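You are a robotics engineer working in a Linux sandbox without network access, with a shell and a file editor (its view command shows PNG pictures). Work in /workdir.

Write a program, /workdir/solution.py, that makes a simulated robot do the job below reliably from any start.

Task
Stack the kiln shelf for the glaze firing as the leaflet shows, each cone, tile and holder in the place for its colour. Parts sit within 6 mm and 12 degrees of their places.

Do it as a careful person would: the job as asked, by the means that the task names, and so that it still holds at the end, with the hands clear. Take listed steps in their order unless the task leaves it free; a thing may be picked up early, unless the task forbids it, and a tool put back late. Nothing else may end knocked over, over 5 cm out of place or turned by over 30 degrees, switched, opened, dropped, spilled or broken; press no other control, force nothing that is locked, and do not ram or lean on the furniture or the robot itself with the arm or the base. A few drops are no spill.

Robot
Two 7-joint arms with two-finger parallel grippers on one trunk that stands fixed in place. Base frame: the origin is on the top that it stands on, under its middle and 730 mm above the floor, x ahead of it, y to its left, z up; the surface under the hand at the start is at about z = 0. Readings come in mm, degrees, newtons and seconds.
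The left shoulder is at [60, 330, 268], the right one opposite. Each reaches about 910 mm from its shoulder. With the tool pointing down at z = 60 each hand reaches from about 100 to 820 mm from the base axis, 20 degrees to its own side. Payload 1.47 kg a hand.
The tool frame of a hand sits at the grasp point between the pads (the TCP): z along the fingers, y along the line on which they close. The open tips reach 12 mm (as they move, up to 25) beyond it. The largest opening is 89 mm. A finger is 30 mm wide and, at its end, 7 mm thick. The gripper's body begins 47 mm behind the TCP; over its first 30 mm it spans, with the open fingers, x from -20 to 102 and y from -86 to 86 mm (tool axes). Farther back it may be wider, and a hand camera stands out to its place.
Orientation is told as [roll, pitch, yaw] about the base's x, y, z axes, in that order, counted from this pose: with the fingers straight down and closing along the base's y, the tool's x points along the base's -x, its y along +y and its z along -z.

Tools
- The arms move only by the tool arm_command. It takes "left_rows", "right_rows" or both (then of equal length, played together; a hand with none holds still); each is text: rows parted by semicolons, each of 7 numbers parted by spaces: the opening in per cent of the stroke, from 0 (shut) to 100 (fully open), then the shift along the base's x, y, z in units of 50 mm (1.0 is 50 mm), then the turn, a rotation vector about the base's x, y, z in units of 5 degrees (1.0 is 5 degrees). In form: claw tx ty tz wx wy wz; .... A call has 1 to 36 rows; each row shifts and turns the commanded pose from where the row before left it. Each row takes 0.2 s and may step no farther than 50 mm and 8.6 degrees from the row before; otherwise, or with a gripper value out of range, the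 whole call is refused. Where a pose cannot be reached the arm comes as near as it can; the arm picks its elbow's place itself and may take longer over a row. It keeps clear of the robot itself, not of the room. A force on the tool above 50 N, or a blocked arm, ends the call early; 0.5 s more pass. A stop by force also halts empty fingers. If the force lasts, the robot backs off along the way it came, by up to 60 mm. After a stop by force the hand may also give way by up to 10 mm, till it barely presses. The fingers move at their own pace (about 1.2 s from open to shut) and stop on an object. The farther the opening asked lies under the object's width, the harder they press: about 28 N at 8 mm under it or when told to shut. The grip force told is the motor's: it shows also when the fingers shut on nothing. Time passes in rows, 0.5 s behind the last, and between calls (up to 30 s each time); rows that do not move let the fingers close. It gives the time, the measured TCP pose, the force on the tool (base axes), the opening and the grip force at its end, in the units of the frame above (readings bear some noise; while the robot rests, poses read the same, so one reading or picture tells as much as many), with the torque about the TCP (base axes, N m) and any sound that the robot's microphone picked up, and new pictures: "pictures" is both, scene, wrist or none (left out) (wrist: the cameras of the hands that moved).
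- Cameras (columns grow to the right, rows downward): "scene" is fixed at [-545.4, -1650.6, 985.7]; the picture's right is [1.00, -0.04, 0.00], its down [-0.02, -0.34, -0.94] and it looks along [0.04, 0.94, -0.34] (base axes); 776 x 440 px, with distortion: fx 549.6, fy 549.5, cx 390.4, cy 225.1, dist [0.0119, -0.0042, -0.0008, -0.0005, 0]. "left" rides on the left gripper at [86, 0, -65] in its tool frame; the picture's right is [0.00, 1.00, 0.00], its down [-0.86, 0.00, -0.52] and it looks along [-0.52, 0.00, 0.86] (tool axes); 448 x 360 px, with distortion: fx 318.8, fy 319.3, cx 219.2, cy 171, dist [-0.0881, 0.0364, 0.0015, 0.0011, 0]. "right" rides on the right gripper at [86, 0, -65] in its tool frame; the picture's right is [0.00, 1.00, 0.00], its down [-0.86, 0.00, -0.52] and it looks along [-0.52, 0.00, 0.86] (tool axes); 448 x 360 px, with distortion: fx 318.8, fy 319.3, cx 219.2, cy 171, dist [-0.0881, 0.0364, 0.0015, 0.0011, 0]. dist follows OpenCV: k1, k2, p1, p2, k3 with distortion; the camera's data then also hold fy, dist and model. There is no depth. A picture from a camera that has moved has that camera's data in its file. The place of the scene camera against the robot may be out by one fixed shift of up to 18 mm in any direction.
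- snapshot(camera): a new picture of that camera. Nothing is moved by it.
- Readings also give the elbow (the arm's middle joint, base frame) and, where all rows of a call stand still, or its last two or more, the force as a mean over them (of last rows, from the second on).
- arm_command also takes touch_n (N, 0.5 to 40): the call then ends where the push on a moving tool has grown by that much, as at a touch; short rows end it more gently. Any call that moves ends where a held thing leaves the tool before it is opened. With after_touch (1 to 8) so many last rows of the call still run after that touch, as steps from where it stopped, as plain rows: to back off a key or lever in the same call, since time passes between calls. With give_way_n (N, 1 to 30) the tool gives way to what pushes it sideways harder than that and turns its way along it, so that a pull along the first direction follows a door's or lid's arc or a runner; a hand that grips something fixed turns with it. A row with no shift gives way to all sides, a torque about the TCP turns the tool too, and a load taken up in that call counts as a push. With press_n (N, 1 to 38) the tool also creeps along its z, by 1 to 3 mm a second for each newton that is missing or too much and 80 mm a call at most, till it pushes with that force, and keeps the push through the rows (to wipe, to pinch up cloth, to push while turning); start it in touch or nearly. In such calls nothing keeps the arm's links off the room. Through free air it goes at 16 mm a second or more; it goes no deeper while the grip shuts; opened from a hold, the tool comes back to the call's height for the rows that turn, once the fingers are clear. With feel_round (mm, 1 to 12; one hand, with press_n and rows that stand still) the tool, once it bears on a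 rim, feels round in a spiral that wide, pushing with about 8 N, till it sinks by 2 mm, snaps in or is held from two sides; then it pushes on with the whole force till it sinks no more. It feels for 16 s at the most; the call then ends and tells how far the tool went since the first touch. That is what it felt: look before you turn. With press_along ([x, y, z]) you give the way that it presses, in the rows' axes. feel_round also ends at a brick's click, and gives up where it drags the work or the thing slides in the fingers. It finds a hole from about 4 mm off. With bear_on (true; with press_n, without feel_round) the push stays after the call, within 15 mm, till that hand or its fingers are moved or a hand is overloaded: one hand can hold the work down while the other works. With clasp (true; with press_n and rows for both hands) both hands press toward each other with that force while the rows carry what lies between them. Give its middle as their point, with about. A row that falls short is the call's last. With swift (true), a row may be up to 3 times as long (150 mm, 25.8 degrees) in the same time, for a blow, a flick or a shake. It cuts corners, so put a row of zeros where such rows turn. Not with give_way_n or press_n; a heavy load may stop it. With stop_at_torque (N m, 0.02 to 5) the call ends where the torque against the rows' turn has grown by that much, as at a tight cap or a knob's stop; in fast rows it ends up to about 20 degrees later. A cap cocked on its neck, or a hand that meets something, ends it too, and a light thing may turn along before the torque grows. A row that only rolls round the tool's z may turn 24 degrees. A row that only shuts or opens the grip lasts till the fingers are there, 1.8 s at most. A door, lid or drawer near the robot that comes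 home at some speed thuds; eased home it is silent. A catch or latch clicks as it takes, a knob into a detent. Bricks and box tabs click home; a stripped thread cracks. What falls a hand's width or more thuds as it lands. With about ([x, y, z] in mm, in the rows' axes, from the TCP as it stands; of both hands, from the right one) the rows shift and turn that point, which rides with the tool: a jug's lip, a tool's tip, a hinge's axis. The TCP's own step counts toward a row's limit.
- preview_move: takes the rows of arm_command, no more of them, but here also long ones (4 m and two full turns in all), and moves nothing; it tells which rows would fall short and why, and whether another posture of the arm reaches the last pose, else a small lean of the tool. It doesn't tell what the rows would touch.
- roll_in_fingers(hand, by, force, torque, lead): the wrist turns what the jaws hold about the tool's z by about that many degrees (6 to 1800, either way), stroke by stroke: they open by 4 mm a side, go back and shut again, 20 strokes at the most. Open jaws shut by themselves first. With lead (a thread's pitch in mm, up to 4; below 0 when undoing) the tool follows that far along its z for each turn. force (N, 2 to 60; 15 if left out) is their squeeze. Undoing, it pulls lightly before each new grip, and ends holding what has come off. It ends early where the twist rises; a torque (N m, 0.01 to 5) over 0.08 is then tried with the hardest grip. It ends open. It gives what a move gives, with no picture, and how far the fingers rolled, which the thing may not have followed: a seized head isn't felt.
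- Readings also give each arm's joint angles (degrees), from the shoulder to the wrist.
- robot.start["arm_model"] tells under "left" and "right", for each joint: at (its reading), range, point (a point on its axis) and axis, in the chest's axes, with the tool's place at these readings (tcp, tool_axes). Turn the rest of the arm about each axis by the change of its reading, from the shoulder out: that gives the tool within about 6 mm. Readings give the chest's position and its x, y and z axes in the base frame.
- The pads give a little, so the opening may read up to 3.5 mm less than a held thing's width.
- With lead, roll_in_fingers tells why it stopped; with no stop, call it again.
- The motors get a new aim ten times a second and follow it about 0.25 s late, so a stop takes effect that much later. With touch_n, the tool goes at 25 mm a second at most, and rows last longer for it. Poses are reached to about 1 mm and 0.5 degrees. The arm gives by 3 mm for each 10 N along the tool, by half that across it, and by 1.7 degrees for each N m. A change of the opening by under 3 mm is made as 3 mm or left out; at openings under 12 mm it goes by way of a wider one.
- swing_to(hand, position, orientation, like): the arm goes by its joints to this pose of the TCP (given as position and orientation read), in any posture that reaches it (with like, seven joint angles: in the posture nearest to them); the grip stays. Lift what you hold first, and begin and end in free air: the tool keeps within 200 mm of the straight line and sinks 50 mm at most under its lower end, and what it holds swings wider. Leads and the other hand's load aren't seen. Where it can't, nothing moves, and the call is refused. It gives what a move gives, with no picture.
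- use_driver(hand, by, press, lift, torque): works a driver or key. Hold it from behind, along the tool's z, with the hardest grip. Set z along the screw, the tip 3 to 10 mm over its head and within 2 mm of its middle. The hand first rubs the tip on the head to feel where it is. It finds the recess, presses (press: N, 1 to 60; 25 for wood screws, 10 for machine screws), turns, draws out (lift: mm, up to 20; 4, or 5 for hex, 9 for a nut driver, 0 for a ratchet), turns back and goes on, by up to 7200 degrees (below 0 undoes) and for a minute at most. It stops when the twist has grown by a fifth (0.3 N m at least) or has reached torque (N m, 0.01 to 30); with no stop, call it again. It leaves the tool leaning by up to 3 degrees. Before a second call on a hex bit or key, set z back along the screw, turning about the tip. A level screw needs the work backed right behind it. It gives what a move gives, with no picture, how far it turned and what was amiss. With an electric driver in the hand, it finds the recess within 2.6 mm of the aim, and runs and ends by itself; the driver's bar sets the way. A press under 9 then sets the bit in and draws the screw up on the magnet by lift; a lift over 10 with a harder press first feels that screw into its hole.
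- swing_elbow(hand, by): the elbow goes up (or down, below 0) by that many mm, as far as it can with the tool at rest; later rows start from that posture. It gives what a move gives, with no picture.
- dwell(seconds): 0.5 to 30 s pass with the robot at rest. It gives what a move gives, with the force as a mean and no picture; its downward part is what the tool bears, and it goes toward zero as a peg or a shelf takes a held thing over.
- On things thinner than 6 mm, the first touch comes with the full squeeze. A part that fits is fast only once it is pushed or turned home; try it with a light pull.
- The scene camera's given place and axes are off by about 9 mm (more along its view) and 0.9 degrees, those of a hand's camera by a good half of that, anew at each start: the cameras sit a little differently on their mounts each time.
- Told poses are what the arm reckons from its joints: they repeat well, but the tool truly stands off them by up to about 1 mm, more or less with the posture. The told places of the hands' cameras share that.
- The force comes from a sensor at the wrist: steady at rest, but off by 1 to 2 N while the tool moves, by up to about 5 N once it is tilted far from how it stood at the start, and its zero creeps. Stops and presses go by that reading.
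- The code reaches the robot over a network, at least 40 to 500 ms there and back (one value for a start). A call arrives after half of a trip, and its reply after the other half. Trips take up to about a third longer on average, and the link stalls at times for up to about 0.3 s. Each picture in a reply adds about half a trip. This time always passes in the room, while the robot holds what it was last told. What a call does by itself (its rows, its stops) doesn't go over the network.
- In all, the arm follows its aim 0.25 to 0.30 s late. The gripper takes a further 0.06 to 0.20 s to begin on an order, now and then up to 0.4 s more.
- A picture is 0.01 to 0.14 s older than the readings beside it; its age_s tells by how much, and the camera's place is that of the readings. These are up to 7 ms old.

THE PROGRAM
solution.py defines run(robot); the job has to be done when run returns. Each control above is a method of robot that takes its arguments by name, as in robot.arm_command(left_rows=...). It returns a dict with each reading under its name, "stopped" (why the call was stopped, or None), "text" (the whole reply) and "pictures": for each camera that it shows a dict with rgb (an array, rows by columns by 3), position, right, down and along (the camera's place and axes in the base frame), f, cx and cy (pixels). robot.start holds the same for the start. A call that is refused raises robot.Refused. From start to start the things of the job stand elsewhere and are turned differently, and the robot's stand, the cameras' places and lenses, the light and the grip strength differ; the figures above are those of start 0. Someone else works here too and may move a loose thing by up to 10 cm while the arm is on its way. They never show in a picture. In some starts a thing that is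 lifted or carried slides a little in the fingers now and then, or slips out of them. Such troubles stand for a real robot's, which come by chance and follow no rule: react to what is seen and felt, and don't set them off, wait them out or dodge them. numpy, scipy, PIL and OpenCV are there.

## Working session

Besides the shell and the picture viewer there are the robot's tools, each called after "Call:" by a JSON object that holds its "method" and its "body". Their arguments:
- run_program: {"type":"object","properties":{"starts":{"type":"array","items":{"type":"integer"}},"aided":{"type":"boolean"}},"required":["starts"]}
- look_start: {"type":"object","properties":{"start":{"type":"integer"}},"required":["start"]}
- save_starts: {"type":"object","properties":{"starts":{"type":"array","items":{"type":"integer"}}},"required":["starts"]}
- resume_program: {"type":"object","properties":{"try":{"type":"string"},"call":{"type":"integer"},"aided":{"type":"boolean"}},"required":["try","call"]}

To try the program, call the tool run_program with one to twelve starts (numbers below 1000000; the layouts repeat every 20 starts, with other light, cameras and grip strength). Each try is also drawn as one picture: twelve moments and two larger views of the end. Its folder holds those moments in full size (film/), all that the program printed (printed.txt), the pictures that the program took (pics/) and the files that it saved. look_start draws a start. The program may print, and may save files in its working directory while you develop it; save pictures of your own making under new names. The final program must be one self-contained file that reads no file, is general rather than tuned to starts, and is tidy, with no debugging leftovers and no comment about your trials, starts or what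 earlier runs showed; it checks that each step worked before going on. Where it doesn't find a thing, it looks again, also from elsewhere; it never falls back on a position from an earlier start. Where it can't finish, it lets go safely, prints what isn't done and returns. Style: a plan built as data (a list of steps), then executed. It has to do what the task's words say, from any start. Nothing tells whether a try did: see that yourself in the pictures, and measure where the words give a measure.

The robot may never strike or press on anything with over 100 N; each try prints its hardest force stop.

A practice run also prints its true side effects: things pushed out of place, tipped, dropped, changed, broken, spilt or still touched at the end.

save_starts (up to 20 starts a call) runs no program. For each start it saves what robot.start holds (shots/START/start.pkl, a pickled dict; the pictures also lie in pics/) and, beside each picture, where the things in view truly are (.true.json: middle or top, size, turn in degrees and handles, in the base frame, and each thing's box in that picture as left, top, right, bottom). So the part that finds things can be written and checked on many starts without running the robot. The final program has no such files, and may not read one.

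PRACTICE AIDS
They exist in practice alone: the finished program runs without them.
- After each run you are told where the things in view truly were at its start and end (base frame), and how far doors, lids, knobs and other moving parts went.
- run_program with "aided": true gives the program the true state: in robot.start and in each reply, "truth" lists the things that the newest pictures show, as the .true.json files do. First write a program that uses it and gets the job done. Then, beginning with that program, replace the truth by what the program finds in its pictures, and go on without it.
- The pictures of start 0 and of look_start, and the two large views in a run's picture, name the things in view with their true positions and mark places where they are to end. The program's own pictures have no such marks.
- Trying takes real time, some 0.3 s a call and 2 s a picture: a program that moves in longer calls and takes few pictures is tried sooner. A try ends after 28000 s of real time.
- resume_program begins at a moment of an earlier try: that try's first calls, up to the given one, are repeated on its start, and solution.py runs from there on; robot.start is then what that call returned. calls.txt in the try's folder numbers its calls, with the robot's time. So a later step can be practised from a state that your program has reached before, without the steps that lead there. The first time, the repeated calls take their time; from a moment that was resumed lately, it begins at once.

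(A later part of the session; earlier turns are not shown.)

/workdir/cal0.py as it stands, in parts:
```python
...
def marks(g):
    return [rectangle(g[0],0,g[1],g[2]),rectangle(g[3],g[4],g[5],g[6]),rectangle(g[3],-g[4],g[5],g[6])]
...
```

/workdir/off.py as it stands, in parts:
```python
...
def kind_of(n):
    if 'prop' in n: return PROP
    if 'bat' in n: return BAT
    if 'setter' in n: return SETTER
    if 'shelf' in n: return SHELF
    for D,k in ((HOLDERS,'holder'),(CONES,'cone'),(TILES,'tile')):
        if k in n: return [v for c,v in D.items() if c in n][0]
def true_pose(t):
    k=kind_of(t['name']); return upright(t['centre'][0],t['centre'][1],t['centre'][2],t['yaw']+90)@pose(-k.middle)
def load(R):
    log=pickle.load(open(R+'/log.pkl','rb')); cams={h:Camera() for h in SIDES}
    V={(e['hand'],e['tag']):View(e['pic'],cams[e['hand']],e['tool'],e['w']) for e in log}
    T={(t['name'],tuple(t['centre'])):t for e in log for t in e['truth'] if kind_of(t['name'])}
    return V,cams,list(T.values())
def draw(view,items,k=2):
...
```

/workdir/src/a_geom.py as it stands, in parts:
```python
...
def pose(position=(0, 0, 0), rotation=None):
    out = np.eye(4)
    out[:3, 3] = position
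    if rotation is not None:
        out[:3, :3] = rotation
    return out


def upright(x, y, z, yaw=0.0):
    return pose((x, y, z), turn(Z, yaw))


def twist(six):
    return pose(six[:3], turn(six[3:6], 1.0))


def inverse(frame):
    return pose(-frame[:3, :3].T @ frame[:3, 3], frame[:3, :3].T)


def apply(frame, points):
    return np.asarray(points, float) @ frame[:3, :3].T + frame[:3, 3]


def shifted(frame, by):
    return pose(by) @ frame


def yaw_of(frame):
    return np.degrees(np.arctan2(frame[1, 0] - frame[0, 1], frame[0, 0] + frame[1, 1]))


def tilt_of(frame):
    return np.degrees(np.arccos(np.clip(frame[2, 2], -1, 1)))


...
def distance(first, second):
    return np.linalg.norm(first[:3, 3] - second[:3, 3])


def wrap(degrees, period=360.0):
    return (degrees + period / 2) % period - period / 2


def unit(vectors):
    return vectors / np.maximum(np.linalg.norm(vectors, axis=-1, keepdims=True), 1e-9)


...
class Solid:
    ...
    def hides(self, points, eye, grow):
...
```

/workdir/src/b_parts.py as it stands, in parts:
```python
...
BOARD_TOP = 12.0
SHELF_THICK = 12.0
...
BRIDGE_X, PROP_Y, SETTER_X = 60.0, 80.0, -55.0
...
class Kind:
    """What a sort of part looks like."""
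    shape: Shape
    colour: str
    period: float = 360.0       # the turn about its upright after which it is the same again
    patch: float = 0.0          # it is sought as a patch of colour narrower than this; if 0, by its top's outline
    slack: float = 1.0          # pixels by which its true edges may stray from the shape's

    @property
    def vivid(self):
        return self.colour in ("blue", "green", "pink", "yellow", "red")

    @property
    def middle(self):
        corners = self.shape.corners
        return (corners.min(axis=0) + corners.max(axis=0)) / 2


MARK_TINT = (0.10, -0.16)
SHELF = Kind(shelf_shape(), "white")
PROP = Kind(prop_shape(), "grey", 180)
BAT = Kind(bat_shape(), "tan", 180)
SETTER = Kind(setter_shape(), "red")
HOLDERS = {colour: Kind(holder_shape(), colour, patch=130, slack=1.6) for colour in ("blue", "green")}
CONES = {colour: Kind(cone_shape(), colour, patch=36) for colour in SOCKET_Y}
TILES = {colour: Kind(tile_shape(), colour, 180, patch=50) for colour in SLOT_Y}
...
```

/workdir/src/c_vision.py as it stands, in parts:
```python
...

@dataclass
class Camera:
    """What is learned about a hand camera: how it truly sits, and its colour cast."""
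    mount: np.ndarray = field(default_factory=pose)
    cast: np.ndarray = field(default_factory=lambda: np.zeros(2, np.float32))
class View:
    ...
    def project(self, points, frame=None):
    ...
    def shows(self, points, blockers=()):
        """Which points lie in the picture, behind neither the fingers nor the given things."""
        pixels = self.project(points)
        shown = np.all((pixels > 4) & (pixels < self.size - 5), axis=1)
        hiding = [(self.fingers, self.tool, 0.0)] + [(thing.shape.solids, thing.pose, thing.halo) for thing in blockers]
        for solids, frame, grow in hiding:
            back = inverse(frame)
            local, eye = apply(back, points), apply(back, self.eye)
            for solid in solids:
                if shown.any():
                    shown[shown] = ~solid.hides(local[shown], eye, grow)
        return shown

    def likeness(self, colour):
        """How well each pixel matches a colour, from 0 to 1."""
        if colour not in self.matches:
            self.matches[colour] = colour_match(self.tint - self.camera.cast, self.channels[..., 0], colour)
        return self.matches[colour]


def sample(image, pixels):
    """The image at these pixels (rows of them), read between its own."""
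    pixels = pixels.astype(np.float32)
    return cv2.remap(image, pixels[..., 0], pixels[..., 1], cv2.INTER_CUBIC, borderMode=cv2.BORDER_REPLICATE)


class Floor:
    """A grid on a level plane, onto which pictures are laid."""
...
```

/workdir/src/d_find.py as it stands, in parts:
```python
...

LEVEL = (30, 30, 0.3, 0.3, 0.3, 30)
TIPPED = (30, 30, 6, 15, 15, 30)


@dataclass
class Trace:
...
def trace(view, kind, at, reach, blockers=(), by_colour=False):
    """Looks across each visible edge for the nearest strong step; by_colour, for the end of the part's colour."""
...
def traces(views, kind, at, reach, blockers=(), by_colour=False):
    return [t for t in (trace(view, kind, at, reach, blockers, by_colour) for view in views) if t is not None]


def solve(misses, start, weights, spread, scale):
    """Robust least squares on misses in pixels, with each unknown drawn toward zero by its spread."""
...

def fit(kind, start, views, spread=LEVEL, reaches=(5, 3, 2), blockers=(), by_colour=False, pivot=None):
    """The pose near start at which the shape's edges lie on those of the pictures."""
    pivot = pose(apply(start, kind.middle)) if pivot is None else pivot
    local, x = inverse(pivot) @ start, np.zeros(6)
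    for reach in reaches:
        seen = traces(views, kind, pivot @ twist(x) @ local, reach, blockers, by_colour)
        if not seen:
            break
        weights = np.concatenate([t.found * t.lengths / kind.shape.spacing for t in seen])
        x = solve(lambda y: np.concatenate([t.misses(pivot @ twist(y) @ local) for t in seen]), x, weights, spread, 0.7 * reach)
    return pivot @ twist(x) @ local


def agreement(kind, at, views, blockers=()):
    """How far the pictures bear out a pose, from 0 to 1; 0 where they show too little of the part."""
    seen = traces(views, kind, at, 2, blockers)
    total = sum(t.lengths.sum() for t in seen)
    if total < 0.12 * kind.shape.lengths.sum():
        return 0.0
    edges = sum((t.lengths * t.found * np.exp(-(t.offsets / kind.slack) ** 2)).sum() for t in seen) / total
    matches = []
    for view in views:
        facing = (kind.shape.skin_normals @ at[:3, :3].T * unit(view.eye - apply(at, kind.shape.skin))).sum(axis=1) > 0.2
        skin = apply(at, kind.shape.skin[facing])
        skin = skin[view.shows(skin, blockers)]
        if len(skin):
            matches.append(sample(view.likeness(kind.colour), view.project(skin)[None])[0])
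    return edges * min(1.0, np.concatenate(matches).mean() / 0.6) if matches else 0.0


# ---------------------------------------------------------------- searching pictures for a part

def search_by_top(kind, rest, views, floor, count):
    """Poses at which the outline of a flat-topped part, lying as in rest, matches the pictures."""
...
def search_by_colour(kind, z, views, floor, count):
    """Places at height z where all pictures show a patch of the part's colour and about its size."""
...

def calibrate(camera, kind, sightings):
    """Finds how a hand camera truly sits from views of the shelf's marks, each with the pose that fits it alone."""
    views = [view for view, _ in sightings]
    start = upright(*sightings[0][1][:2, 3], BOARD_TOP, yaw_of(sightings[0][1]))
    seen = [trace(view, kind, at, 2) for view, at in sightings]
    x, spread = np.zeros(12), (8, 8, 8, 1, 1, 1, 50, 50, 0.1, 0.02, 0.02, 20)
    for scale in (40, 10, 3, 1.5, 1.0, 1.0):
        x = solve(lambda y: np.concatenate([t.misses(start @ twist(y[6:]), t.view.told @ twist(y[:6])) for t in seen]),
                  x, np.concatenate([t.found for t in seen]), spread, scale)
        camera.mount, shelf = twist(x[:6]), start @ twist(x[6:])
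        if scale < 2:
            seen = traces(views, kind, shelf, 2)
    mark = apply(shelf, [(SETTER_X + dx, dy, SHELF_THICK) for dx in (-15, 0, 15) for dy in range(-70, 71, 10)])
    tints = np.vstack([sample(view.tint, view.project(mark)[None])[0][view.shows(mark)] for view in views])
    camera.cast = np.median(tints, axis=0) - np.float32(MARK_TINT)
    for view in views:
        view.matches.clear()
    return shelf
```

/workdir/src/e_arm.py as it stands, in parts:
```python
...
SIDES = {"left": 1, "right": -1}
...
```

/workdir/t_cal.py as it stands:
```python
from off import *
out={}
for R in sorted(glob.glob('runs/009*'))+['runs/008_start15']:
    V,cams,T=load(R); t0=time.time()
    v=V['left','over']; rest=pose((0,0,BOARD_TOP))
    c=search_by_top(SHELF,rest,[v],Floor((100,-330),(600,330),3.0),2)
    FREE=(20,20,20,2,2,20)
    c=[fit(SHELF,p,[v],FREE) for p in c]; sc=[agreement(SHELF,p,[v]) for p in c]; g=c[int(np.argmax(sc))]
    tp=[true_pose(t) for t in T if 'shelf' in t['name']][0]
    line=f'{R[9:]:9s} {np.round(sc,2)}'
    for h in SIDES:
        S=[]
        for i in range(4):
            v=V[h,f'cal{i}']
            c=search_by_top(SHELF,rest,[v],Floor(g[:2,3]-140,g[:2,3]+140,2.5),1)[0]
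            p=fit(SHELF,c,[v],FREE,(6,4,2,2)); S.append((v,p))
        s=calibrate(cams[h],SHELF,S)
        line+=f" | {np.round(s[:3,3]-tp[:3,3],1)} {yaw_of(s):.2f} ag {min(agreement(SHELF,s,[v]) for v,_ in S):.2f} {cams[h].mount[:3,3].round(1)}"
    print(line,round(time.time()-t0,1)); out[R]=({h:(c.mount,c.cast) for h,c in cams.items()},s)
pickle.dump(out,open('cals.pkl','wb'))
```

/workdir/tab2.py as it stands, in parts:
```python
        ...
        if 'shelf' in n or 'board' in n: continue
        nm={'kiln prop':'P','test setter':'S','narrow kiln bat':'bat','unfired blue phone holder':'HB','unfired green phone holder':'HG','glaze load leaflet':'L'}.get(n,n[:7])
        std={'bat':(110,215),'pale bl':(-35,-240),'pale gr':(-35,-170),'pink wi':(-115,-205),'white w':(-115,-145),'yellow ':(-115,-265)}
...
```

```bash
cd /workdir && python cal0.py 2>&1 | head -30; cat > t_cal2.py <<'EOF'
from off import *
R=sys.argv[1]
V,cams,T=load(R)
c=pickle.load(open('cals.pkl','rb'))[R]
ims=[]
rest=pose((0,0,BOARD_TOP));FREE=(20,20,20,2,2,20)
g=c[1]
for h in SIDES:
    S=[]
    for i in range(4):
        v=V[h,f'cal{i}']
        c=search_by_top(SHELF,rest,[v],Floor(g[:2,3]-140,g[:2,3]+140,2.5),1)[0]
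        p=fit(SHELF,c,[v],FREE,(6,4,2,2)); S.append((v,p))
    s=calibrate(cams[h],SHELF,S)
    for v,p in S:
        t=trace(v,SHELF,s,2)
        q=fit(SHELF,s,[v],(5,5,5,.01,.01,5),(2,2,2))
        print(h,t.found.sum(),len(t.found),np.std(t.offsets[t.found]).round(2),(q[:3,3]-s[:3,3]).round(2),round(yaw_of(q),2), agreement(SHELF,s,[v]).round(2),agreement(SHELF,q,[v]).round(2))
        ims.append(draw(v,[(SHELF,s)],1))
Image.fromarray(np.vstack([np.hstack(ims[:4]),np.hstack(ims[4:])])).save('pics/a.png')
EOF
python t_cal2.py runs/009_start100
```

```text
1 [-9.6000e-01  8.4000e-01  1.0580e+01  1.1000e-01  5.9000e-01 -4.0000e-01
  3.5098e+02  2.4450e+01  2.3770e+01  1.4000e-01 -5.3740e+01  4.8150e+01
  1.7327e+02  6.1360e+01  8.0160e+01  5.9210e+01  2.7410e+01 -6.0000e-01] 0.2555297477726126 1200
    [-0.04 -0.08  0.23  0.07] 0.18 120
    [0.09 0.09 0.45 0.02] 0.15 120
    [-0.03  0.16 -0.07  0.03] 0.18 120
    [ 0.26  0.08 -0.24 -0.01] 0.24 120
    [-0.02 -0.05 -0.51 -0.02] 0.19 120
    [-0.07 -0.08 -0.   -0.03] 0.14 120
    [-0.12 -0.09 -0.14 -0.03] 0.26 120
    [ 0.02  0.19 -0.03  0.04] 0.14 120
    [ 0.15  0.07 -0.17 -0.04] 0.23 120
    [-0.07 -0.21  0.17  0.08] 0.15 120
2.2 [-1.0800e+00  8.7000e-01  1.0840e+01  1.1000e-01  6.1000e-01 -4.3000e-01
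  3.5099e+02  2.4450e+01  2.3750e+01  1.8000e-01 -5.3690e+01  4.8120e+01
  1.7313e+02  6.1320e+01  8.0080e+01  5.9180e+01  2.7420e+01 -5.2000e-01] 0.2550121800473716 1200
left 130 130 0.34 [ 0.1   0.1  -0.32] -1.39 0.92 0.93
left 130 130 0.34 [0.06 0.02 0.18] -1.54 0.92 0.93
left 130 130 0.6 [ 0.05 -0.72  0.05] -1.58 0.78 0.96
left 130 130 0.26 [-0.15  0.27  0.1 ] -1.55 0.94 0.97
right 130 130 0.5 [ 0.17 -0.8  -0.96] 1.86 0.82 0.98
right 130 130 0.26 [ 0.01 -0.17 -0.41] 2.04 0.94 0.96
right 130 130 0.48 [0.42 0.55 0.79] 1.97 0.82 0.98
right 130 130 0.32 [-0.45 -0.08 -0.11] 2.05 0.88 0.96
```

View /workdir/pics/a.png

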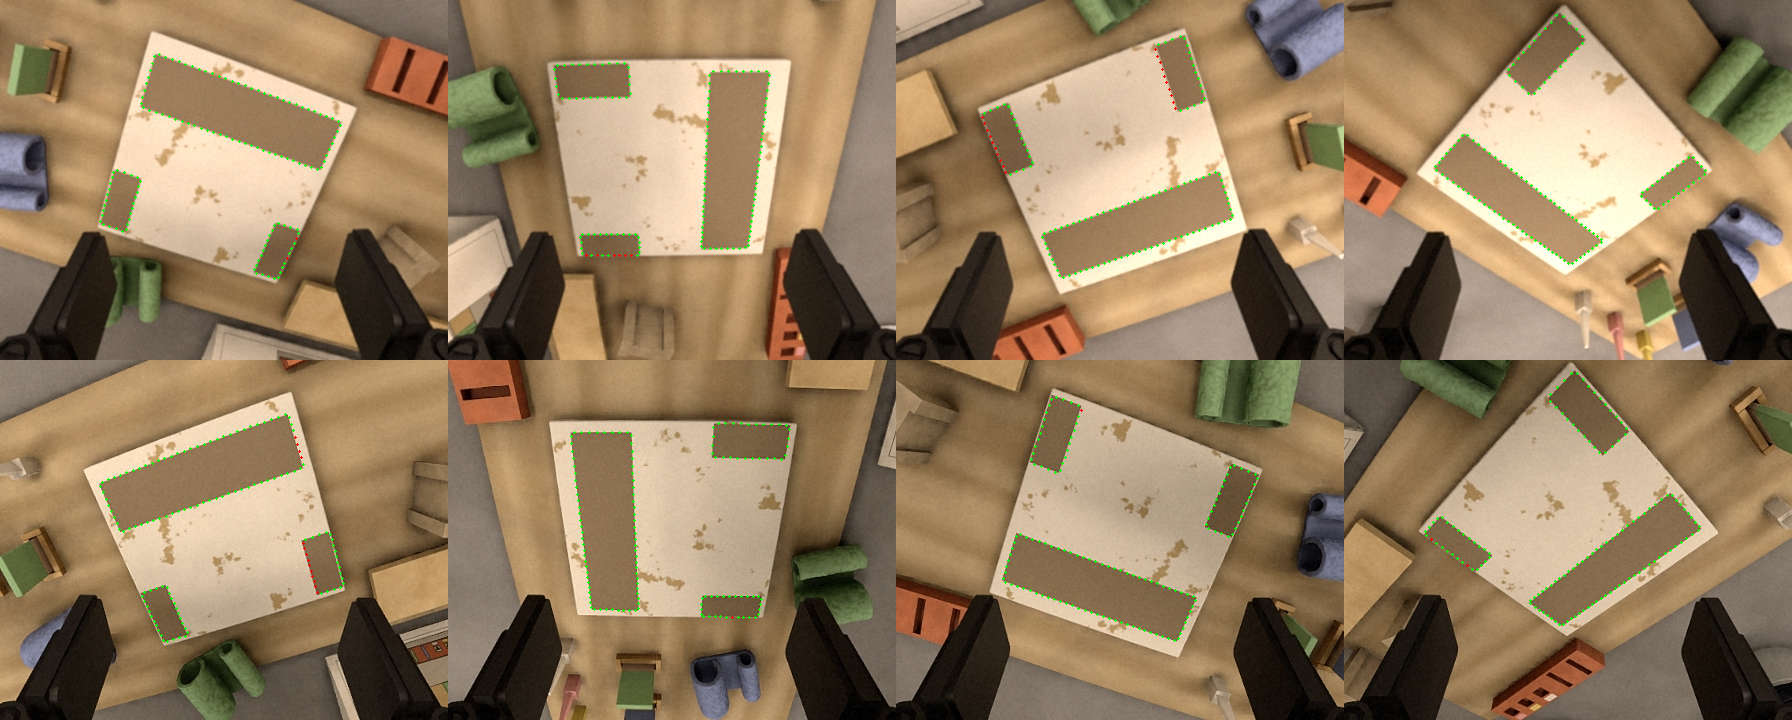

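```bash
cd /workdir && python - <<'EOF'
s=open('src/d_find.py').read()
i=s.index('def calibrate')
s=s[:i]+'''def calibrate(camera, views, sightings):
    """Finds how a hand camera truly sits, from its views of the shelf's marks. Gives the shelf's pose.

    The sightings are those views in which the shelf was found, each with the pose that fits it alone.
    Each view may be shifted a little, since the arm stands off its readings by up to a millimetre.
    """
    start = upright(*sightings[0][1][:2, 3], BOARD_TOP, yaw_of(sightings[0][1]))
    seen = [t for view, at in sightings for t in traces([view], SHELF, at, 2)]
    x = np.zeros(12 + 3 * len(views))
    spread = [6, 6, 8, 0.6, 0.6, 0.6, 50, 50, 0.3, 0.02, 0.02, 20] + [0.25] * 3 * len(views)

    def misses(y):
        shifts = dict(zip(views, y[12:].reshape(-1, 3)))
        return np.concatenate([t.misses(start @ twist(y[6:12]), shifted(t.view.told, shifts[t.view]) @ twist(y[:6])) for t in seen])

    for scale, reach in ((40, 0), (10, 0), (3, 6), (3, 4), (1.5, 3), (1.0, 3), (1.0, 0)):
        x = solve(misses, x, np.concatenate([t.found for t in seen]), spread, scale)
        camera.mount, shelf = twist(x[:6]), start @ twist(x[6:12])
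        if reach:
            seen = traces(views, SHELF, shelf, reach)
    mark = apply(shelf, [(SETTER_X + dx, dy, SHELF_THICK) for dx in (-15, 0, 15) for dy in range(-70, 71, 10)])
    tints = np.vstack([sample(view.tint, view.project(mark)[None])[0][view.shows(mark)] for view in views])
    camera.cast = np.median(tints, axis=0) - np.float32(MARK_TINT)
    for view in views:
        view.matches.clear()
    return shelf
'''
open('src/d_find.py','w').write(s)
s=open('t_cal.py').read()
s=s.replace("calibrate(cams[h],SHELF,S)","calibrate(cams[h],[v for k,v in V.items() if k[0]==h],S)")
open('t_cal.py','w').write(s)
EOF
python t_cal.py
```

```text
start100  [0.92 0.67] | [-0.7  0.3 -0. ] 0.07 ag 0.74 [ -3.4   2.  -13.2] | [-0.9  0.5  0.2] -0.06 ag 0.76 [-1.3 -1.5 -7.8] 0.8
start121  [0.93 0.62] | [ 1.7 -0.1 -0.2] -0.22 ag 0.77 [-1.1  5.9  7.1] | [ 0.  -0.7  0.2] -0.02 ag 0.87 [ 3.2 -4.9 11.8] 0.8
start14   [0.93 0.67] | [ 0.3  1.  -0. ] -0.00 ag 0.93 [-0.1  6.1  4.6] | [ 1.1  0.4 -0. ] -0.11 ag 0.91 [-4.6  2.9 -5.4] 0.8
start16   [0.88 0.59] | [ 0.   1.1 -0.1] 0.02 ag 0.89 [-5.8  3.8 -3.5] | [0.1 1.1 0.1] 0.02 ag 0.94 [-0.1 -5.7 10.6] 0.8
start18   [0.93 0.75] | [ 0.2 -0.6 -0. ] -0.01 ag 0.92 [1.5 0.1 0.2] | [-1.2 -0.4  0.2] 0.14 ag 0.94 [0.4 5.5 4.5] 0.8
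start2    [0.93 0.5 ] | [-0.9  0.3  0. ] 0.01 ag 0.93 [  3.5   2.1 -11.5] | [-0.3  0.5  0.1] -0.03 ag 0.92 [-1.   1.1  9.6] 0.8
start289  [0.9  0.62] | [-0.   1.  -0.1] -0.29 ag 0.86 [-0.2 -0.7 -0.6] | [-0.4  0.8  0.1] -0.01 ag 0.81 [  0.5  -2.1 -10.8] 0.8
start3    [0.92 0.52] | [-0.9  1.4  0. ] 0.25 ag 0.85 [ 2.4  2.9 -6.2] | [ 0.3 -0.2  0.2] 0.02 ag 0.90 [ 0.4 -7.   4.3] 0.8
start4    [0.9  0.58] | [ 1.3 -0.9 -0.1] -0.03 ag 0.86 [0.5 1.6 8.6] | [ 0.5 -0.8  0.1] -0.01 ag 0.90 [ 4.4 -3.1 11.3] 0.8
start6    [0.94 0.61] | [ 0.8  0.2 -0.1] -0.01 ag 0.93 [ 5.3 -0.8 -1.3] | [0.1 1.4 0.2] 0.00 ag 0.88 [-5.6 -4.9  6.6] 0.8
start8    [0.93 0.53] | [ 0.6  0.3 -0. ] -0.00 ag 0.92 [ 2.4 -4.6 -4.2] | [0.  0.7 0.2] 0.29 ag 0.92 [ 0.4  0.6 10. ] 0.9
start9    [0.89 0.55] | [-0.4  0.7 -0.1] 0.06 ag 0.83 [ 0.4 -1.4  1.5] | [-0.3 -0.1  0. ] 0.08 ag 0.87 [-4.1  1.2  6.5] 0.9
start15   [0.93 0.65] | [-0.4  0.5 -0. ] -0.05 ag 0.95 [ 2.9 -0.  -7.8] | [ 0.4  1.  -0. ] 0.10 ag 0.94 [-3.9 -8.3  7.1] 0.9
```

```bash
cd /workdir && cat >> off.py <<'EOF'
def loadc(R):
    V,cams,T=load(R); c,s=pickle.load(open('/workdir/cals.pkl','rb'))[R]
    for h in cams: cams[h].mount,cams[h].cast=c[h]
    return V,cams,T,s
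RUNS=sorted(glob.glob('runs/009*'))+['runs/008_start15']
EOF
cat > t_col.py <<'EOF'
from off import *
from types import SimpleNamespace as NS
D={}
for R in RUNS:
    V,cams,T,s=loadc(R)
    things=[NS(name=t['name'],kind=kind_of(t['name']),shape=kind_of(t['name']).shape,pose=true_pose(t),halo=2.0) for t in T]
    for th in things:
        k=th.kind
        if 'green phone' in th.name and th.pose[2,3]<11: continue
        sk=k.shape.skin; nn=k.shape.skin_normals
        if 'holder' in th.name:
            sk=np.array([(x,y,z) for x in range(-24,25,8) for y,z in ((19.4,40.3),(31.4,35),(6.9,34),(-26.6,26.2),(-6,4.5))],float); nn=np.tile(Z,(len(sk),1))
        for key,v in V.items():
            P=apply(th.pose,sk); f=(nn@th.pose[:3,:3].T*unit(v.eye-P)).sum(1)>0.3
            P=P[f]; P=P[v.shows(P,[o for o in things if o is not th and o.kind is not SHELF])]
            if len(P)<5: continue
            px=v.project(P)[None]
            D.setdefault(k.colour+('H' if 'holder' in th.name else 'T' if 'tile' in th.name else 'S' if 'shelf' in th.name else ''),[]).append(np.c_[sample(v.tint,px)[0]-v.camera.cast,sample(v.channels,px)[0][:,0],np.full(len(P),RUNS.index(R))])
    for nm,P in (('board',s[:3,3]+np.c_[np.random.uniform(-155,155,300),np.random.uniform(-315,315,300),np.zeros(300)]),('table',s[:3,3]+np.c_[np.random.uniform(-220,-175,100),np.random.uniform(-215,100,100),np.full(100,-12)])):
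        for key,v in V.items():
            Q=P[v.shows(P,things)]
            if len(Q)<5: continue
            px=v.project(Q)[None]
            D.setdefault(nm,[]).append(np.c_[sample(v.tint,px)[0]-v.camera.cast,sample(v.channels,px)[0][:,0],np.full(len(Q),RUNS.index(R))])
    print(R,[c.cast.round(2) for c in cams.values()])
D={k:np.vstack(v) for k,v in D.items()}
pickle.dump(D,open('col.pkl','wb'))
im=np.full((900,900,3),255,'u1')
cols=dict(blueH=(0,0,255),blueT=(0,200,255),greenH=(0,140,0),greenT=(0,255,0),pink=(255,100,200),yellow=(220,200,0),red=(255,0,0),tan=(255,140,0),grey=(120,120,120),white=(150,0,200),whiteS=(0,0,0),board=(120,70,20),table=(0,120,120))
for i,(k,d) in enumerate(D.items()):
    print(k,len(d),np.percentile(d[:,0],[5,25,50,75,95]),np.percentile(d[:,1],[5,25,50,75,95]),np.percentile(d[:,2],[5,50,95]))
    for p in d[np.random.choice(len(d),700)]:
        cv2.circle(im,(int(350+p[0]*400),int(300-p[1]*400)),1,cols[k],-1)
    cv2.putText(im,k,(760,20+20*i),0,0.6,cols[k],2)
for a in np.arange(-1.5,1.51,.25):
    cv2.line(im,(int(350+a*400),0),(int(350+a*400),900),(200,200,200) if a else (0,0,0),1);cv2.line(im,(0,int(300-a*400)),(900,int(300-a*400)),(200,200,200) if a else (0,0,0),1)
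Image.fromarray(im).save('pics/a.png')
EOF
python t_col.py
```

```text
runs/009_start100 [array([ 0.12, -0.14], dtype=float32), array([ 0.11, -0.15], dtype=float32)]
runs/009_start121 [array([ 0.02, -0.06], dtype=float32), array([ 0.03, -0.08], dtype=float32)]
runs/009_start14 [array([ 0.04, -0.08], dtype=float32), array([ 0.03, -0.08], dtype=float32)]
runs/009_start16 [array([-0.02, -0.03], dtype=float32), array([ 0.01, -0.03], dtype=float32)]
runs/009_start18 [array([ 0.02, -0.04], dtype=float32), array([-0., -0.], dtype=float32)]
runs/009_start2 [array([ 0.09, -0.13], dtype=float32), array([ 0.07, -0.11], dtype=float32)]
runs/009_start289 [array([ 0.06, -0.08], dtype=float32), array([ 0.04, -0.07], dtype=float32)]
runs/009_start3 [array([ 0.01, -0.08], dtype=float32), array([ 0.05, -0.1 ], dtype=float32)]
runs/009_start4 [array([ 0.03, -0.04], dtype=float32), array([-0.06,  0.01], dtype=float32)]
runs/009_start6 [array([ 0.03, -0.03], dtype=float32), array([ 0.03, -0.02], dtype=float32)]
runs/009_start8 [array([ 0.03, -0.09], dtype=float32), array([ 0.03, -0.07], dtype=float32)]
runs/009_start9 [array([ 0.07, -0.14], dtype=float32), array([ 0.01, -0.11], dtype=float32)]
runs/008_start15 [array([ 0.05, -0.06], dtype=float32), array([ 0.02, -0.05], dtype=float32)]
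grey 25228 [0.07 0.08 0.09 0.11 0.14] [-0.27 -0.21 -0.17 -0.14 -0.13] [ 48.38  99.4  142.37]
tan 10642 [0.1  0.11 0.12 0.13 0.16] [-0.35 -0.29 -0.26 -0.24 -0.22] [ 59.36 114.48 156.78]
red 18215 [0.21 0.4  0.45 0.51 0.68] [-0.55 -0.4  -0.29 -0.25 -0.11] [ 32.54  94.44 136.42]
pink 7501 [0.21 0.28 0.31 0.33 0.39] [-0.16 -0.08 -0.04 -0.01  0.01] [ 67.   121.47 156.2 ]
yellow 6435 [0.07 0.09 0.1  0.12 0.16] [-0.75 -0.6  -0.54 -0.49 -0.35] [ 70.24 123.43 162.55]
white 12643 [0.02 0.03 0.04 0.06 0.09] [-0.18 -0.11 -0.07 -0.05 -0.02] [ 84.35 141.21 188.77]
blueT 4765 [-0.12 -0.11 -0.09 -0.06  0.02] [0.08 0.2  0.25 0.27 0.3 ] [ 60.64 115.76 179.63]
blueH 3150 [-0.13 -0.12 -0.11 -0.11 -0.09] [0.26 0.28 0.29 0.3  0.33] [ 73.75 127.9  163.2 ]
greenT 9398 [-0.24 -0.23 -0.21 -0.17 -0.06] [-0.42 -0.39 -0.33 -0.23 -0.21] [ 60.65  89.85 169.88]
greenH 542 [-0.3  -0.26 -0.24 -0.24 -0.21] [-0.41 -0.29 -0.25 -0.24 -0.21] [ 52.23 111.37 147.92]
whiteS 7066 [-0.01  0.    0.01  0.01  0.04] [-0.08 -0.03 -0.02 -0.01  0.01] [150.59 200.12 237.06]
board 16842 [0.09 0.1  0.11 0.12 0.14] [-0.28 -0.24 -0.22 -0.2  -0.18] [ 74.25 121.16 156.53]
table 6434 [-0.02 -0.01 -0.01 -0.01  0.  ] [0.02 0.03 0.03 0.04 0.05] [ 91.66 123.49 145.06]
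```

View /workdir/pics/a.png

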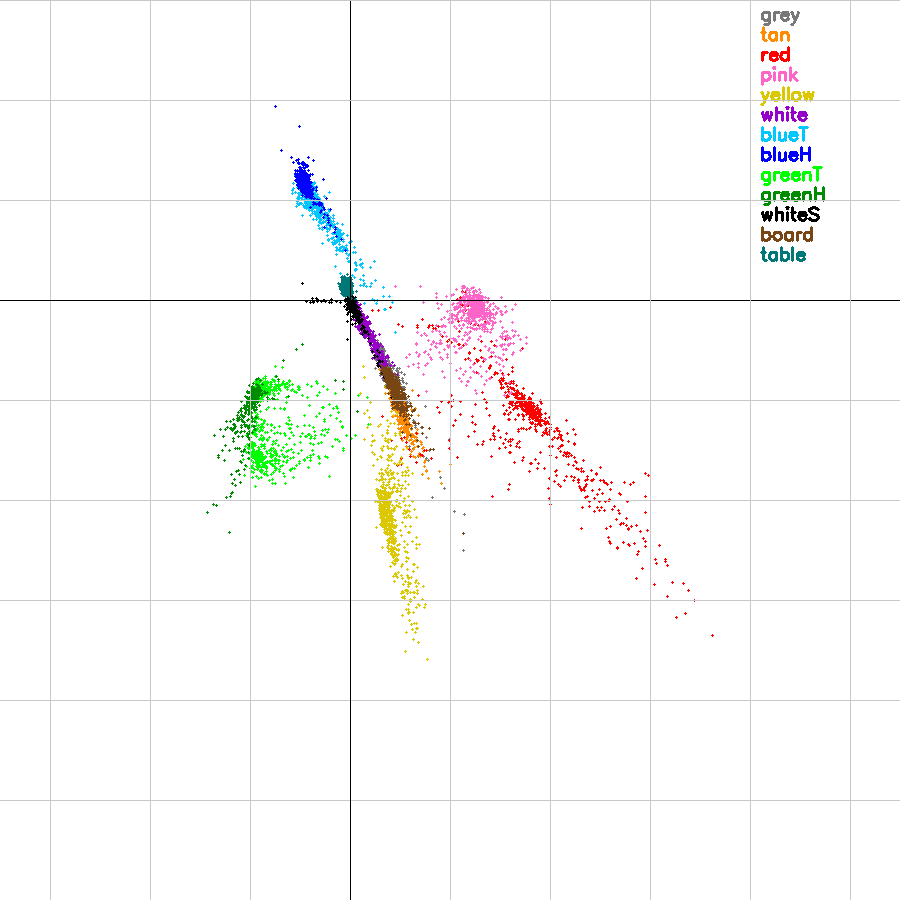

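```bash
cd /workdir && python - <<'EOF'
s=open('src/c_vision.py').read()
s=s.replace('''

@dataclass
class Camera:''','''
# A colour is a streak from light to shade in (log red/green, log blue/green), and the streak's width.
COLOURS = {"blue": ((-0.09, 0.22), (-0.18, 0.50), 0.10), "green": ((-0.22, -0.21), (-0.30, -0.55), 0.14),
           "pink": ((0.30, 0.00), (0.38, -0.08), 0.12), "yellow": ((0.08, -0.48), (0.20, -0.95), 0.12),
           "red": ((0.41, -0.24), (0.90, -0.80), 0.13), "white": ((0.01, -0.03), (0.05, -0.09), 0.06),
           "grey": ((0.07, -0.13), (0.13, -0.26), 0.06), "tan": ((0.10, -0.21), (0.16, -0.36), 0.06)}


def colour_match(tint, brightness, colour):
    light, shade, width = (np.float32(value) for value in COLOURS[colour])
    share = ((tint - light) @ (shade - light) / np.square(shade - light).sum()).clip(0, 1)
    off = np.square(tint - light - share[..., None] * (shade - light)).sum(axis=-1)
    return np.exp(-off / width ** 2) * (brightness / 25 - 0.4).clip(0, 1)


@dataclass
class Camera:''',1)
open('src/c_vision.py','w').write(s)
EOF
cat > t_like.py <<'EOF'
from off import *
V,cams,T,s=loadc(sys.argv[1])
rows=[]
for k in [('right','side0'),('right','side1'),('right','side2'),('left','side1')]:
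    v=V[k]
    L=lambda *c: (np.dstack([v.likeness(x) for x in c])*255).astype('u1')
    rows.append(np.vstack([v.rgb.astype('u1'),L('pink','green','blue'),L('red','yellow','white')]))
Image.fromarray(np.hstack(rows)).save('pics/a.png')
EOF
python t_like.py runs/009_start100
```

```text
(no output)
```

View /workdir/pics/a.png

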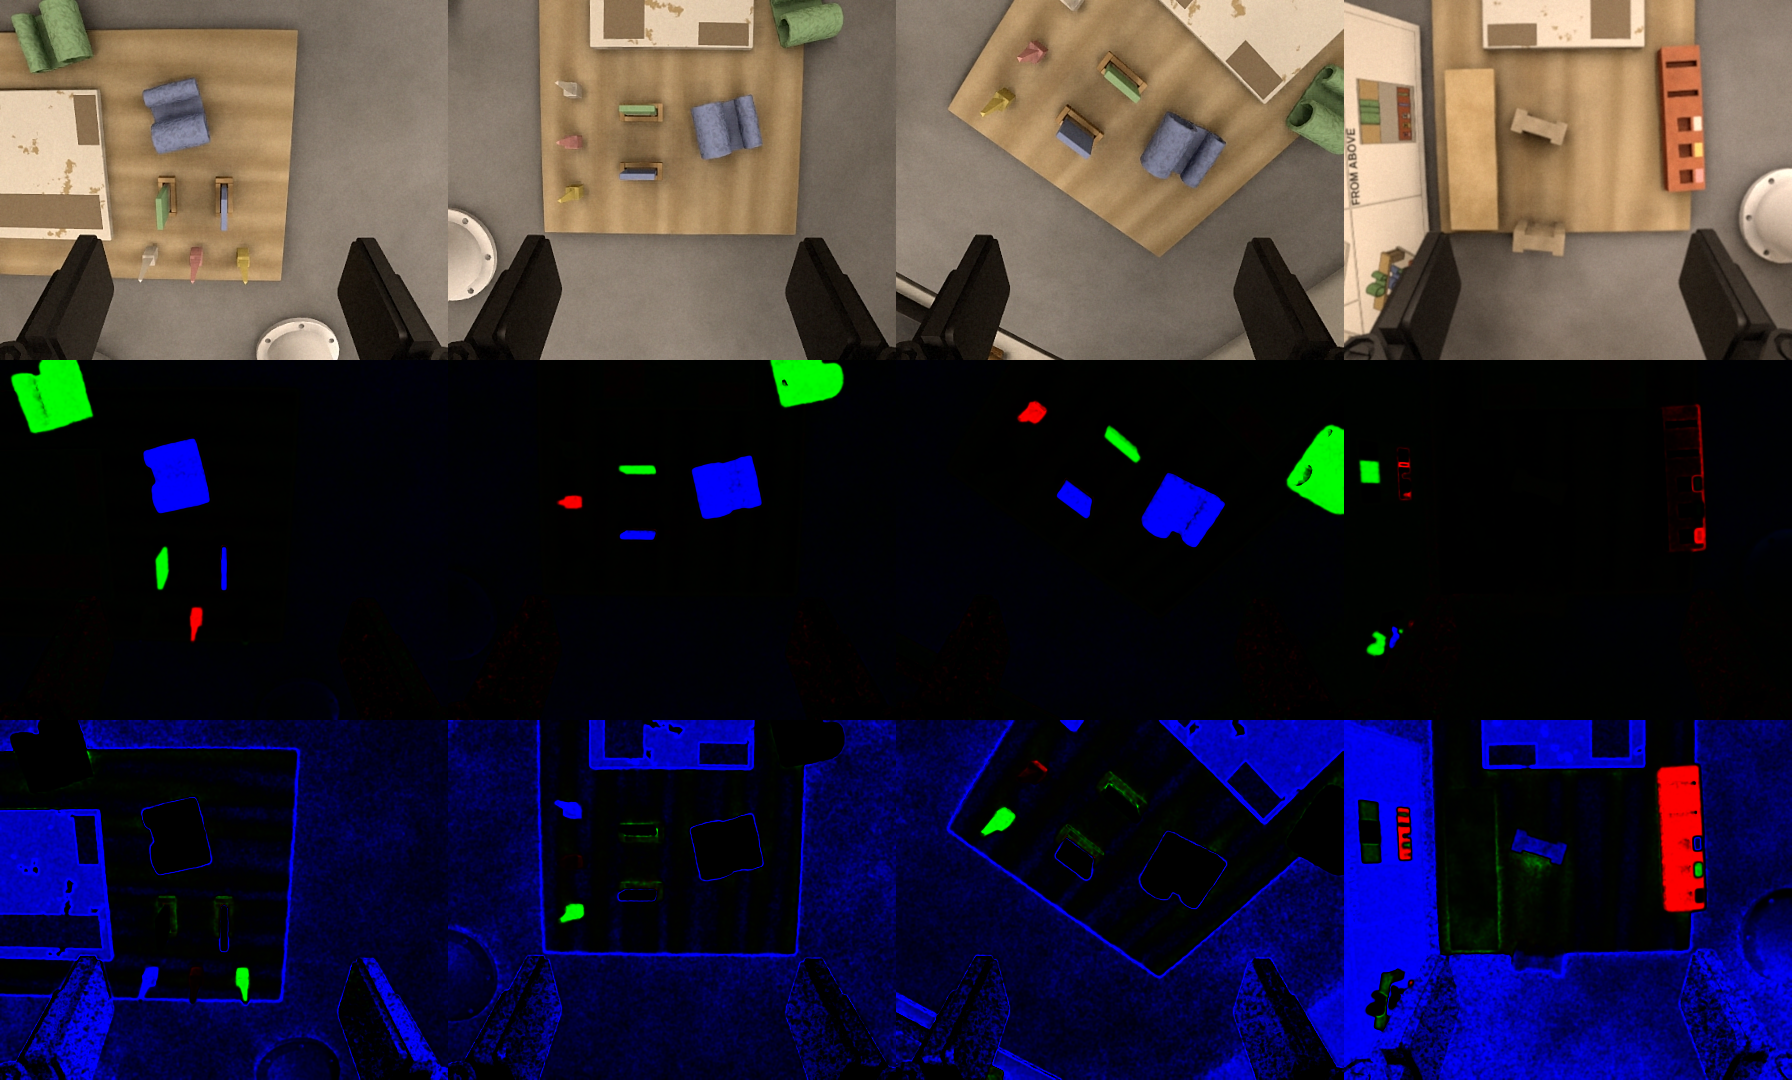

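```bash
cd /workdir && python - <<'EOF'
s=open('src/d_find.py').read()
i=s.index('def calibrate')
s=s[:i]+'''def nearest_views(views, point, blockers, count=5):
    showing = [view for view in views if view.shows(point[None], blockers)[0]]
    return sorted(showing, key=lambda view: np.linalg.norm(view.eye - point))[:count]


def locate(kind, rest, views, floor, blockers, count=4):
    """Poses that a part, lying as in rest, may have on the floor's grid, with their agreement; the best first."""
    middle = apply(rest, kind.middle)
    if kind.patch:
        starts = [[upright(*xy, 0, yaw) @ shifted(rest, -middle * (1, 1, 0)) for yaw in np.arange(0, kind.period, 45)]
                  for xy in search_by_colour(kind, middle[2], views, floor, count)]
    else:
        starts = [[at] for at in search_by_top(kind, rest, views, floor, count)]
    results = []
    for tries in starts:
        near = nearest_views(views, apply(tries[0], kind.middle), blockers)
        for at in tries if near else ():
            if kind.patch:
                at = fit(kind, at, near, kind.spread, (kind.patch // 8 + 4, 8, 5, 3), blockers, by_colour=True)
            at = fit(kind, at, near, kind.spread, (4, 3, 2), blockers)
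            results.append((agreement(kind, at, near, blockers), at))
    return sorted(results, key=lambda result: -result[0])


'''+s[i:]
s=s.replace('''LEVEL = (30, 30, 0.3, 0.3, 0.3, 30)
TIPPED = (30, 30, 6, 15, 15, 30)


''','\n').replace("def fit(kind, start, views, spread=LEVEL,","def fit(kind, start, views, spread,")
open('src/d_find.py','w').write(s)
s=open('src/b_parts.py').read()
s=s.replace('''@dataclass
class Kind:''','''# How far a fit may shift a part along x, y, z and turn it about them.
LEVEL = (30, 30, 0.3, 0.1, 0.1, 30)
TIPPED = (30, 30, 4, 8, 8, 30)


@dataclass
class Kind:''').replace('''from the shape's
''','''from the shape's
    spread: tuple = LEVEL
''').replace("slack=1.6)","slack=1.6, spread=TIPPED)")
open('src/b_parts.py','w').write(s)
EOF
cat > t_loc.py <<'EOF'
from off import *
from types import SimpleNamespace as NS
for R in RUNS if len(sys.argv)<2 else sys.argv[1:]:
    V,cams,T,s=loadc(R); views=list(V.values()); t0=time.time()
    floor=Floor(s[:2,3]-(260,420),s[:2,3]+(260,420),2.5)
    found=[]; line=R[9:]
    for k in [*HOLDERS.values(),SETTER,BAT,PROP,*TILES.values(),*CONES.values()]:
        res=locate(k,pose((0,0,22 if k is BAT else 12)),views,floor,found)
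        tps=[true_pose(t) for t in T if kind_of(t['name']) is k]
        for n in range(1+(k is PROP)):
            if not res: line+=' NONE'; continue
            sc,at=res[0]
            res=[r for r in res if distance(r[1],at)>20 or abs(wrap(yaw_of(r[1])-yaw_of(at),k.period))>25]
            tp=min(tps,key=lambda p:distance(p,at))
            d=apply(at,k.middle)-apply(tp,k.middle)
            line+=f"\n   {k.colour:6s} {sc:.2f}/{res[0][0] if res else 0:.2f} {d.round(1)} {wrap(yaw_of(at)-yaw_of(tp),k.period):.1f} tilt {tilt_of(at):.1f}"
            found.append(NS(shape=k.shape,pose=at,halo=2.0,kind=k))
    print(line,round(time.time()-t0,1))
    pickle.dump([(f.kind.colour,f.pose) for f in found],open(R+'/found.pkl','wb'))
EOF
python t_loc.py runs/009_start100 runs/009_start14 runs/009_start2 runs/009_start121
```

```text
start100
   blue   0.77/0.59 [-0.7  0.4  1.4] -0.7 tilt 1.4
   green  0.78/0.55 [-0.5  0.9  0.1] 0.4 tilt 1.0
   red    0.78/0.48 [-1.2  0.4  0.2] -0.1 tilt 0.1
   tan    0.73/0.23 [-1.1  1.  -0.8] 0.2 tilt 0.0
   grey   0.75/0.68 [-1.4  0.8 -0.9] 0.0 tilt 0.0
   grey   0.68/0.04 [-0.5  0.5 -1. ] 0.9 tilt 0.1
   blue   0.77/0.29 [-0.7  0.7  0.2] 0.1 tilt 0.0
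   green  0.68/0.21 [-0.8  0.6  0.6] 0.0 tilt 0.1
   pink   0.81/0.68 [-0.7  0.8  0.3] -1.0 tilt 0.1
   yellow 0.82/0.70 [-1.   1.   0.2] 0.3 tilt 0.1
   white  0.76/0.67 [-0.7  0.6  0.8] -1.3 tilt 0.1 16.5
start14
   blue   0.79/0.54 [0.6 0.4 0.3] -0.4 tilt 0.6
   green  0.83/0.62 [ 1.6  0.1 -0.5] -1.3 tilt 16.4
   red    0.82/0.50 [ 0.2  1.  -0.2] -0.5 tilt 0.1
   tan    0.76/0.22 [ 0.2  1.  -0.5] 0.0 tilt 0.1
   grey   0.82/0.68 [ 0.2  0.9 -0.6] 0.1 tilt 0.1
   grey   0.68/0.03 [ 1.1  0.8 -1.1] 0.2 tilt 0.0
   blue   0.75/0.28 [ 0.3  0.  -0.4] -0.3 tilt 0.0
   green  0.74/0.48 [ 0.4  0.  -0.5] -0.5 tilt 0.1
   pink   0.80/0.67 [ 0.4  0.5 -0.1] -0.5 tilt 0.1
   yellow 0.81/0.68 [0.5 0.2 0.3] 0.4 tilt 0.0
   white  0.76/0.69 [0.8 0.8 0.4] -0.7 tilt 0.0 13.1
start2
   blue   0.85/0.58 [-0.7  0.1  0.7] -0.3 tilt 0.7
   green  0.60/0.57 [-2.5  1.1  6.6] 2.0 tilt 7.3
   red    0.88/0.54 [-0.8  0.2 -0.1] 0.2 tilt 0.1
   tan    0.75/0.00 [-0.8  0.  -0.8] -0.0 tilt 0.1
   grey   0.88/0.73 [-0.8 -0.  -0.8] 0.2 tilt 0.0
   grey   0.73/0.08 [-0.7  0.2 -0.3] 0.4 tilt 0.1
   blue   0.84/0.24 [-0.4  0.2 -0.1] -0.1 tilt 0.0
   green  0.83/0.10 [-0.7  0.4 -0.1] -0.1 tilt 0.1
   pink   0.83/0.72 [-0.4  0.5  0.4] -1.0 tilt 0.1
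   yellow 0.81/0.72 [-0.4  0.4  0.2] -0.1 tilt 0.1
   white  0.84/0.73 [-0.3  0.8  0.9] -1.2 tilt 0.1 13.7
start121
   blue   0.73/0.56 [ 0.6 -1.3 -0.7] -0.2 tilt 4.0
   green  0.83/0.64 [ 0.8 -1.1 -0.2] 0.3 tilt 1.6
   red    0.65/0.39 [ 0.3 -0.7  0.1] 0.3 tilt 0.0
   tan    0.75/0.19 [ 2.3  0.1 -0.8] -0.1 tilt 0.1
   grey   0.81/0.58 [ 2.3  0.4 -1. ] -0.2 tilt 0.0
   grey   0.58/0.08 [ 1.1 -0.2 -1.4] 0.5 tilt 0.1
   blue   0.77/0.17 [ 0.3 -0.5 -0.5] 0.1 tilt 0.0
   green  0.67/0.44 [ 0.3 -0.5  0.4] -0.7 tilt 0.1
   pink   0.78/0.67 [ 0.1 -0.6  0.4] -0.7 tilt 0.1
   yellow 0.82/0.66 [ 0.  -0.5  0.1] -0.6 tilt 0.0
   white  0.77/0.63 [ 0.2 -0.4  0.6] -0.8 tilt 0.0 13.7
```

```bash
cd /workdir && python - <<'EOF'
s=open('src/d_find.py').read()
i=s.index('    results = []\n    for tries in starts');j=s.index('def calibrate')
s=s[:i]+'''    results = []
    for tries in starts:
        near = nearest_views(views, apply(tries[0], kind.middle), blockers)
        if not near or skin_match(kind, tries[0], near, blockers) < 0.25:
            continue
        if kind.patch:
            tries = [fit(kind, at, near[:3], kind.spread, (kind.patch // 8 + 4, 8, 4), blockers, by_colour=True) for at in tries]
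        for at in sorted(tries, key=lambda at: -agreement(kind, at, near[:3], blockers))[:4]:
            for reaches in ((5, 4, 3), (4, 3, 2)):
                at = fit(kind, at, near, kind.spread, reaches, blockers)
            results.append((agreement(kind, at, near, blockers), at))
    return sorted(results, key=lambda result: -result[0])


'''+s[j:]
i=s.index('def agreement');j=s.index('# ---------------------------------------------------------------- searching')
s=s[:i]+'''def skin_match(kind, at, views, blockers=()):
    """How far a part's visible skin has the part's colour in the pictures, from 0 to 1."""
    matches = []
    for view in views:
        facing = (kind.shape.skin_normals @ at[:3, :3].T * unit(view.eye - apply(at, kind.shape.skin))).sum(axis=1) > 0.2
        skin = apply(at, kind.shape.skin[facing])
        skin = skin[view.shows(skin, blockers)]
        if len(skin):
            matches.append(sample(view.likeness(kind.colour), view.project(skin)[None])[0])
    return min(1.0, np.concatenate(matches).mean() / 0.6) if matches else 0.0


def agreement(kind, at, views, blockers=()):
    """How far the pictures bear out a pose, from 0 to 1; 0 where they show too little of the part."""
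    seen = traces(views, kind, at, 2, blockers)
    total = sum(t.lengths.sum() for t in seen)
    if total < 0.12 * kind.shape.lengths.sum():
        return 0.0
    edges = sum((t.lengths * t.found * np.exp(-(t.offsets / kind.slack) ** 2)).sum() for t in seen) / total
    return edges * skin_match(kind, at, views, blockers)


'''+s[j:]
open('src/d_find.py','w').write(s)
s=open('src/c_vision.py').read()
i=s.index('        hiding = [');j=s.index('    def likeness')
s=s[:i]+'''        if not shown.any():
            return shown
        low, high = pixels[shown].min(axis=0), pixels[shown].max(axis=0)
        hiding = [(self.fingers, self.tool, 0.0)] + [(thing.shape.solids, thing.pose, thing.halo) for thing in blockers]
        for solids, frame, grow in hiding:
            outline = self.project(apply(frame, np.vstack([solid.corners for solid in solids])))
            if np.any(outline.min(axis=0) > high + 15) or np.any(outline.max(axis=0) < low - 15):
                continue
            back = inverse(frame)
            local, eye = apply(back, points), apply(back, self.eye)
            for solid in solids:
                shown[shown] = ~solid.hides(local[shown], eye, grow)
        return shown

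'''+s[j:]
open('src/c_vision.py','w').write(s)
EOF
python -m cProfile -s tottime t_loc.py runs/009_start2 | head -40
```

```text
start2
   blue   0.85/0.58 [-0.7  0.1  0.7] -0.3 tilt 0.7
   green  0.83/0.50 [-0.1  0.2  0.3] -0.1 tilt 18.1
   red    0.88/0.54 [-0.9  0.2 -0.2] 0.2 tilt 0.2
   tan    0.76/0.00 [-0.7  0.1 -1.2] -0.0 tilt 0.2
   grey   0.88/0.74 [-0.8  0.  -1. ] 0.1 tilt 0.0
   grey   0.74/0.00 [-0.6  0.2 -0.2] 0.3 tilt 0.2
   blue   0.85/0.40 [-0.4  0.3 -0.1] -0.2 tilt 0.0
   green  0.85/0.12 [-0.7  0.3 -0.2] -0.1 tilt 0.1
   pink   0.83/0.71 [-0.5  0.5  0.4] -0.9 tilt 0.1
   yellow 0.81/0.72 [-0.4  0.4  0.2] -0.1 tilt 0.1
   white  0.84/0.73 [-0.4  0.7  0.6] -1.1 tilt 0.1 13.5
         6403567 function calls (6385320 primitive calls) in 14.124 seconds

   Ordered by: internal time

   ncalls  tottime  percall  cumtime  percall filename:lineno(function)
    81319    2.539    0.000    4.587    0.000 <string>:55(project)
   278038    1.620    0.000    1.620    0.000 {method 'reduce' of 'numpy.ufunc' objects}
    14283    1.115    0.000    1.115    0.000 {remap}
   174652    0.828    0.000    0.858    0.000 <string>:44(apply)
     4368    0.785    0.000    7.389    0.002 <string>:22(trace)
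    31470    0.745    0.000    1.354    0.000 <string>:94(hides)
      105    0.578    0.006    0.578    0.006 {morphologyEx}
     5936    0.367    0.000    3.743    0.001 <string>:66(shows)
   234612    0.367    0.000    0.367    0.000 _methods.py:98(_clip)
       93    0.311    0.003    0.525    0.006 <string>:14(colour_match)
    90018    0.307    0.000    0.607    0.000 <string>:40(inverse)
    81320    0.264    0.000    0.317    0.000 shape_base.py:380(stack)
   117946    0.184    0.000    0.250    0.000 _twodim_base_impl.py:176(eye)
      515    0.176    0.000    0.176    0.000 {built-in method scipy.fft._pocketfft.pypocketfft.c2c}
    26314    0.173    0.000    0.177    0.000 <string>:16(turn)
    12236    0.160    0.000    0.737    0.000 <string>:51(<genexpr>)
   167015    0.142    0.000    0.546    0.000 fromnumeric.py:2241(clip)
   116904    0.138    0.000    0.386    0.000 <string>:24(pose)
    27868    0.123    0.000    0.396    0.000 _linalg.py:2623(norm)
        3    0.122    0.041    0.863    0.288 <string>:118(search_by_top)
     4368    0.121    0.000    0.789    0.000 <string>:165(visible)
     1026    0.120    0.000    2.085    0.002 <string>:68(solve)
    90793    0.106    0.000    0.106    0.000 <string>:47(frame)
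```

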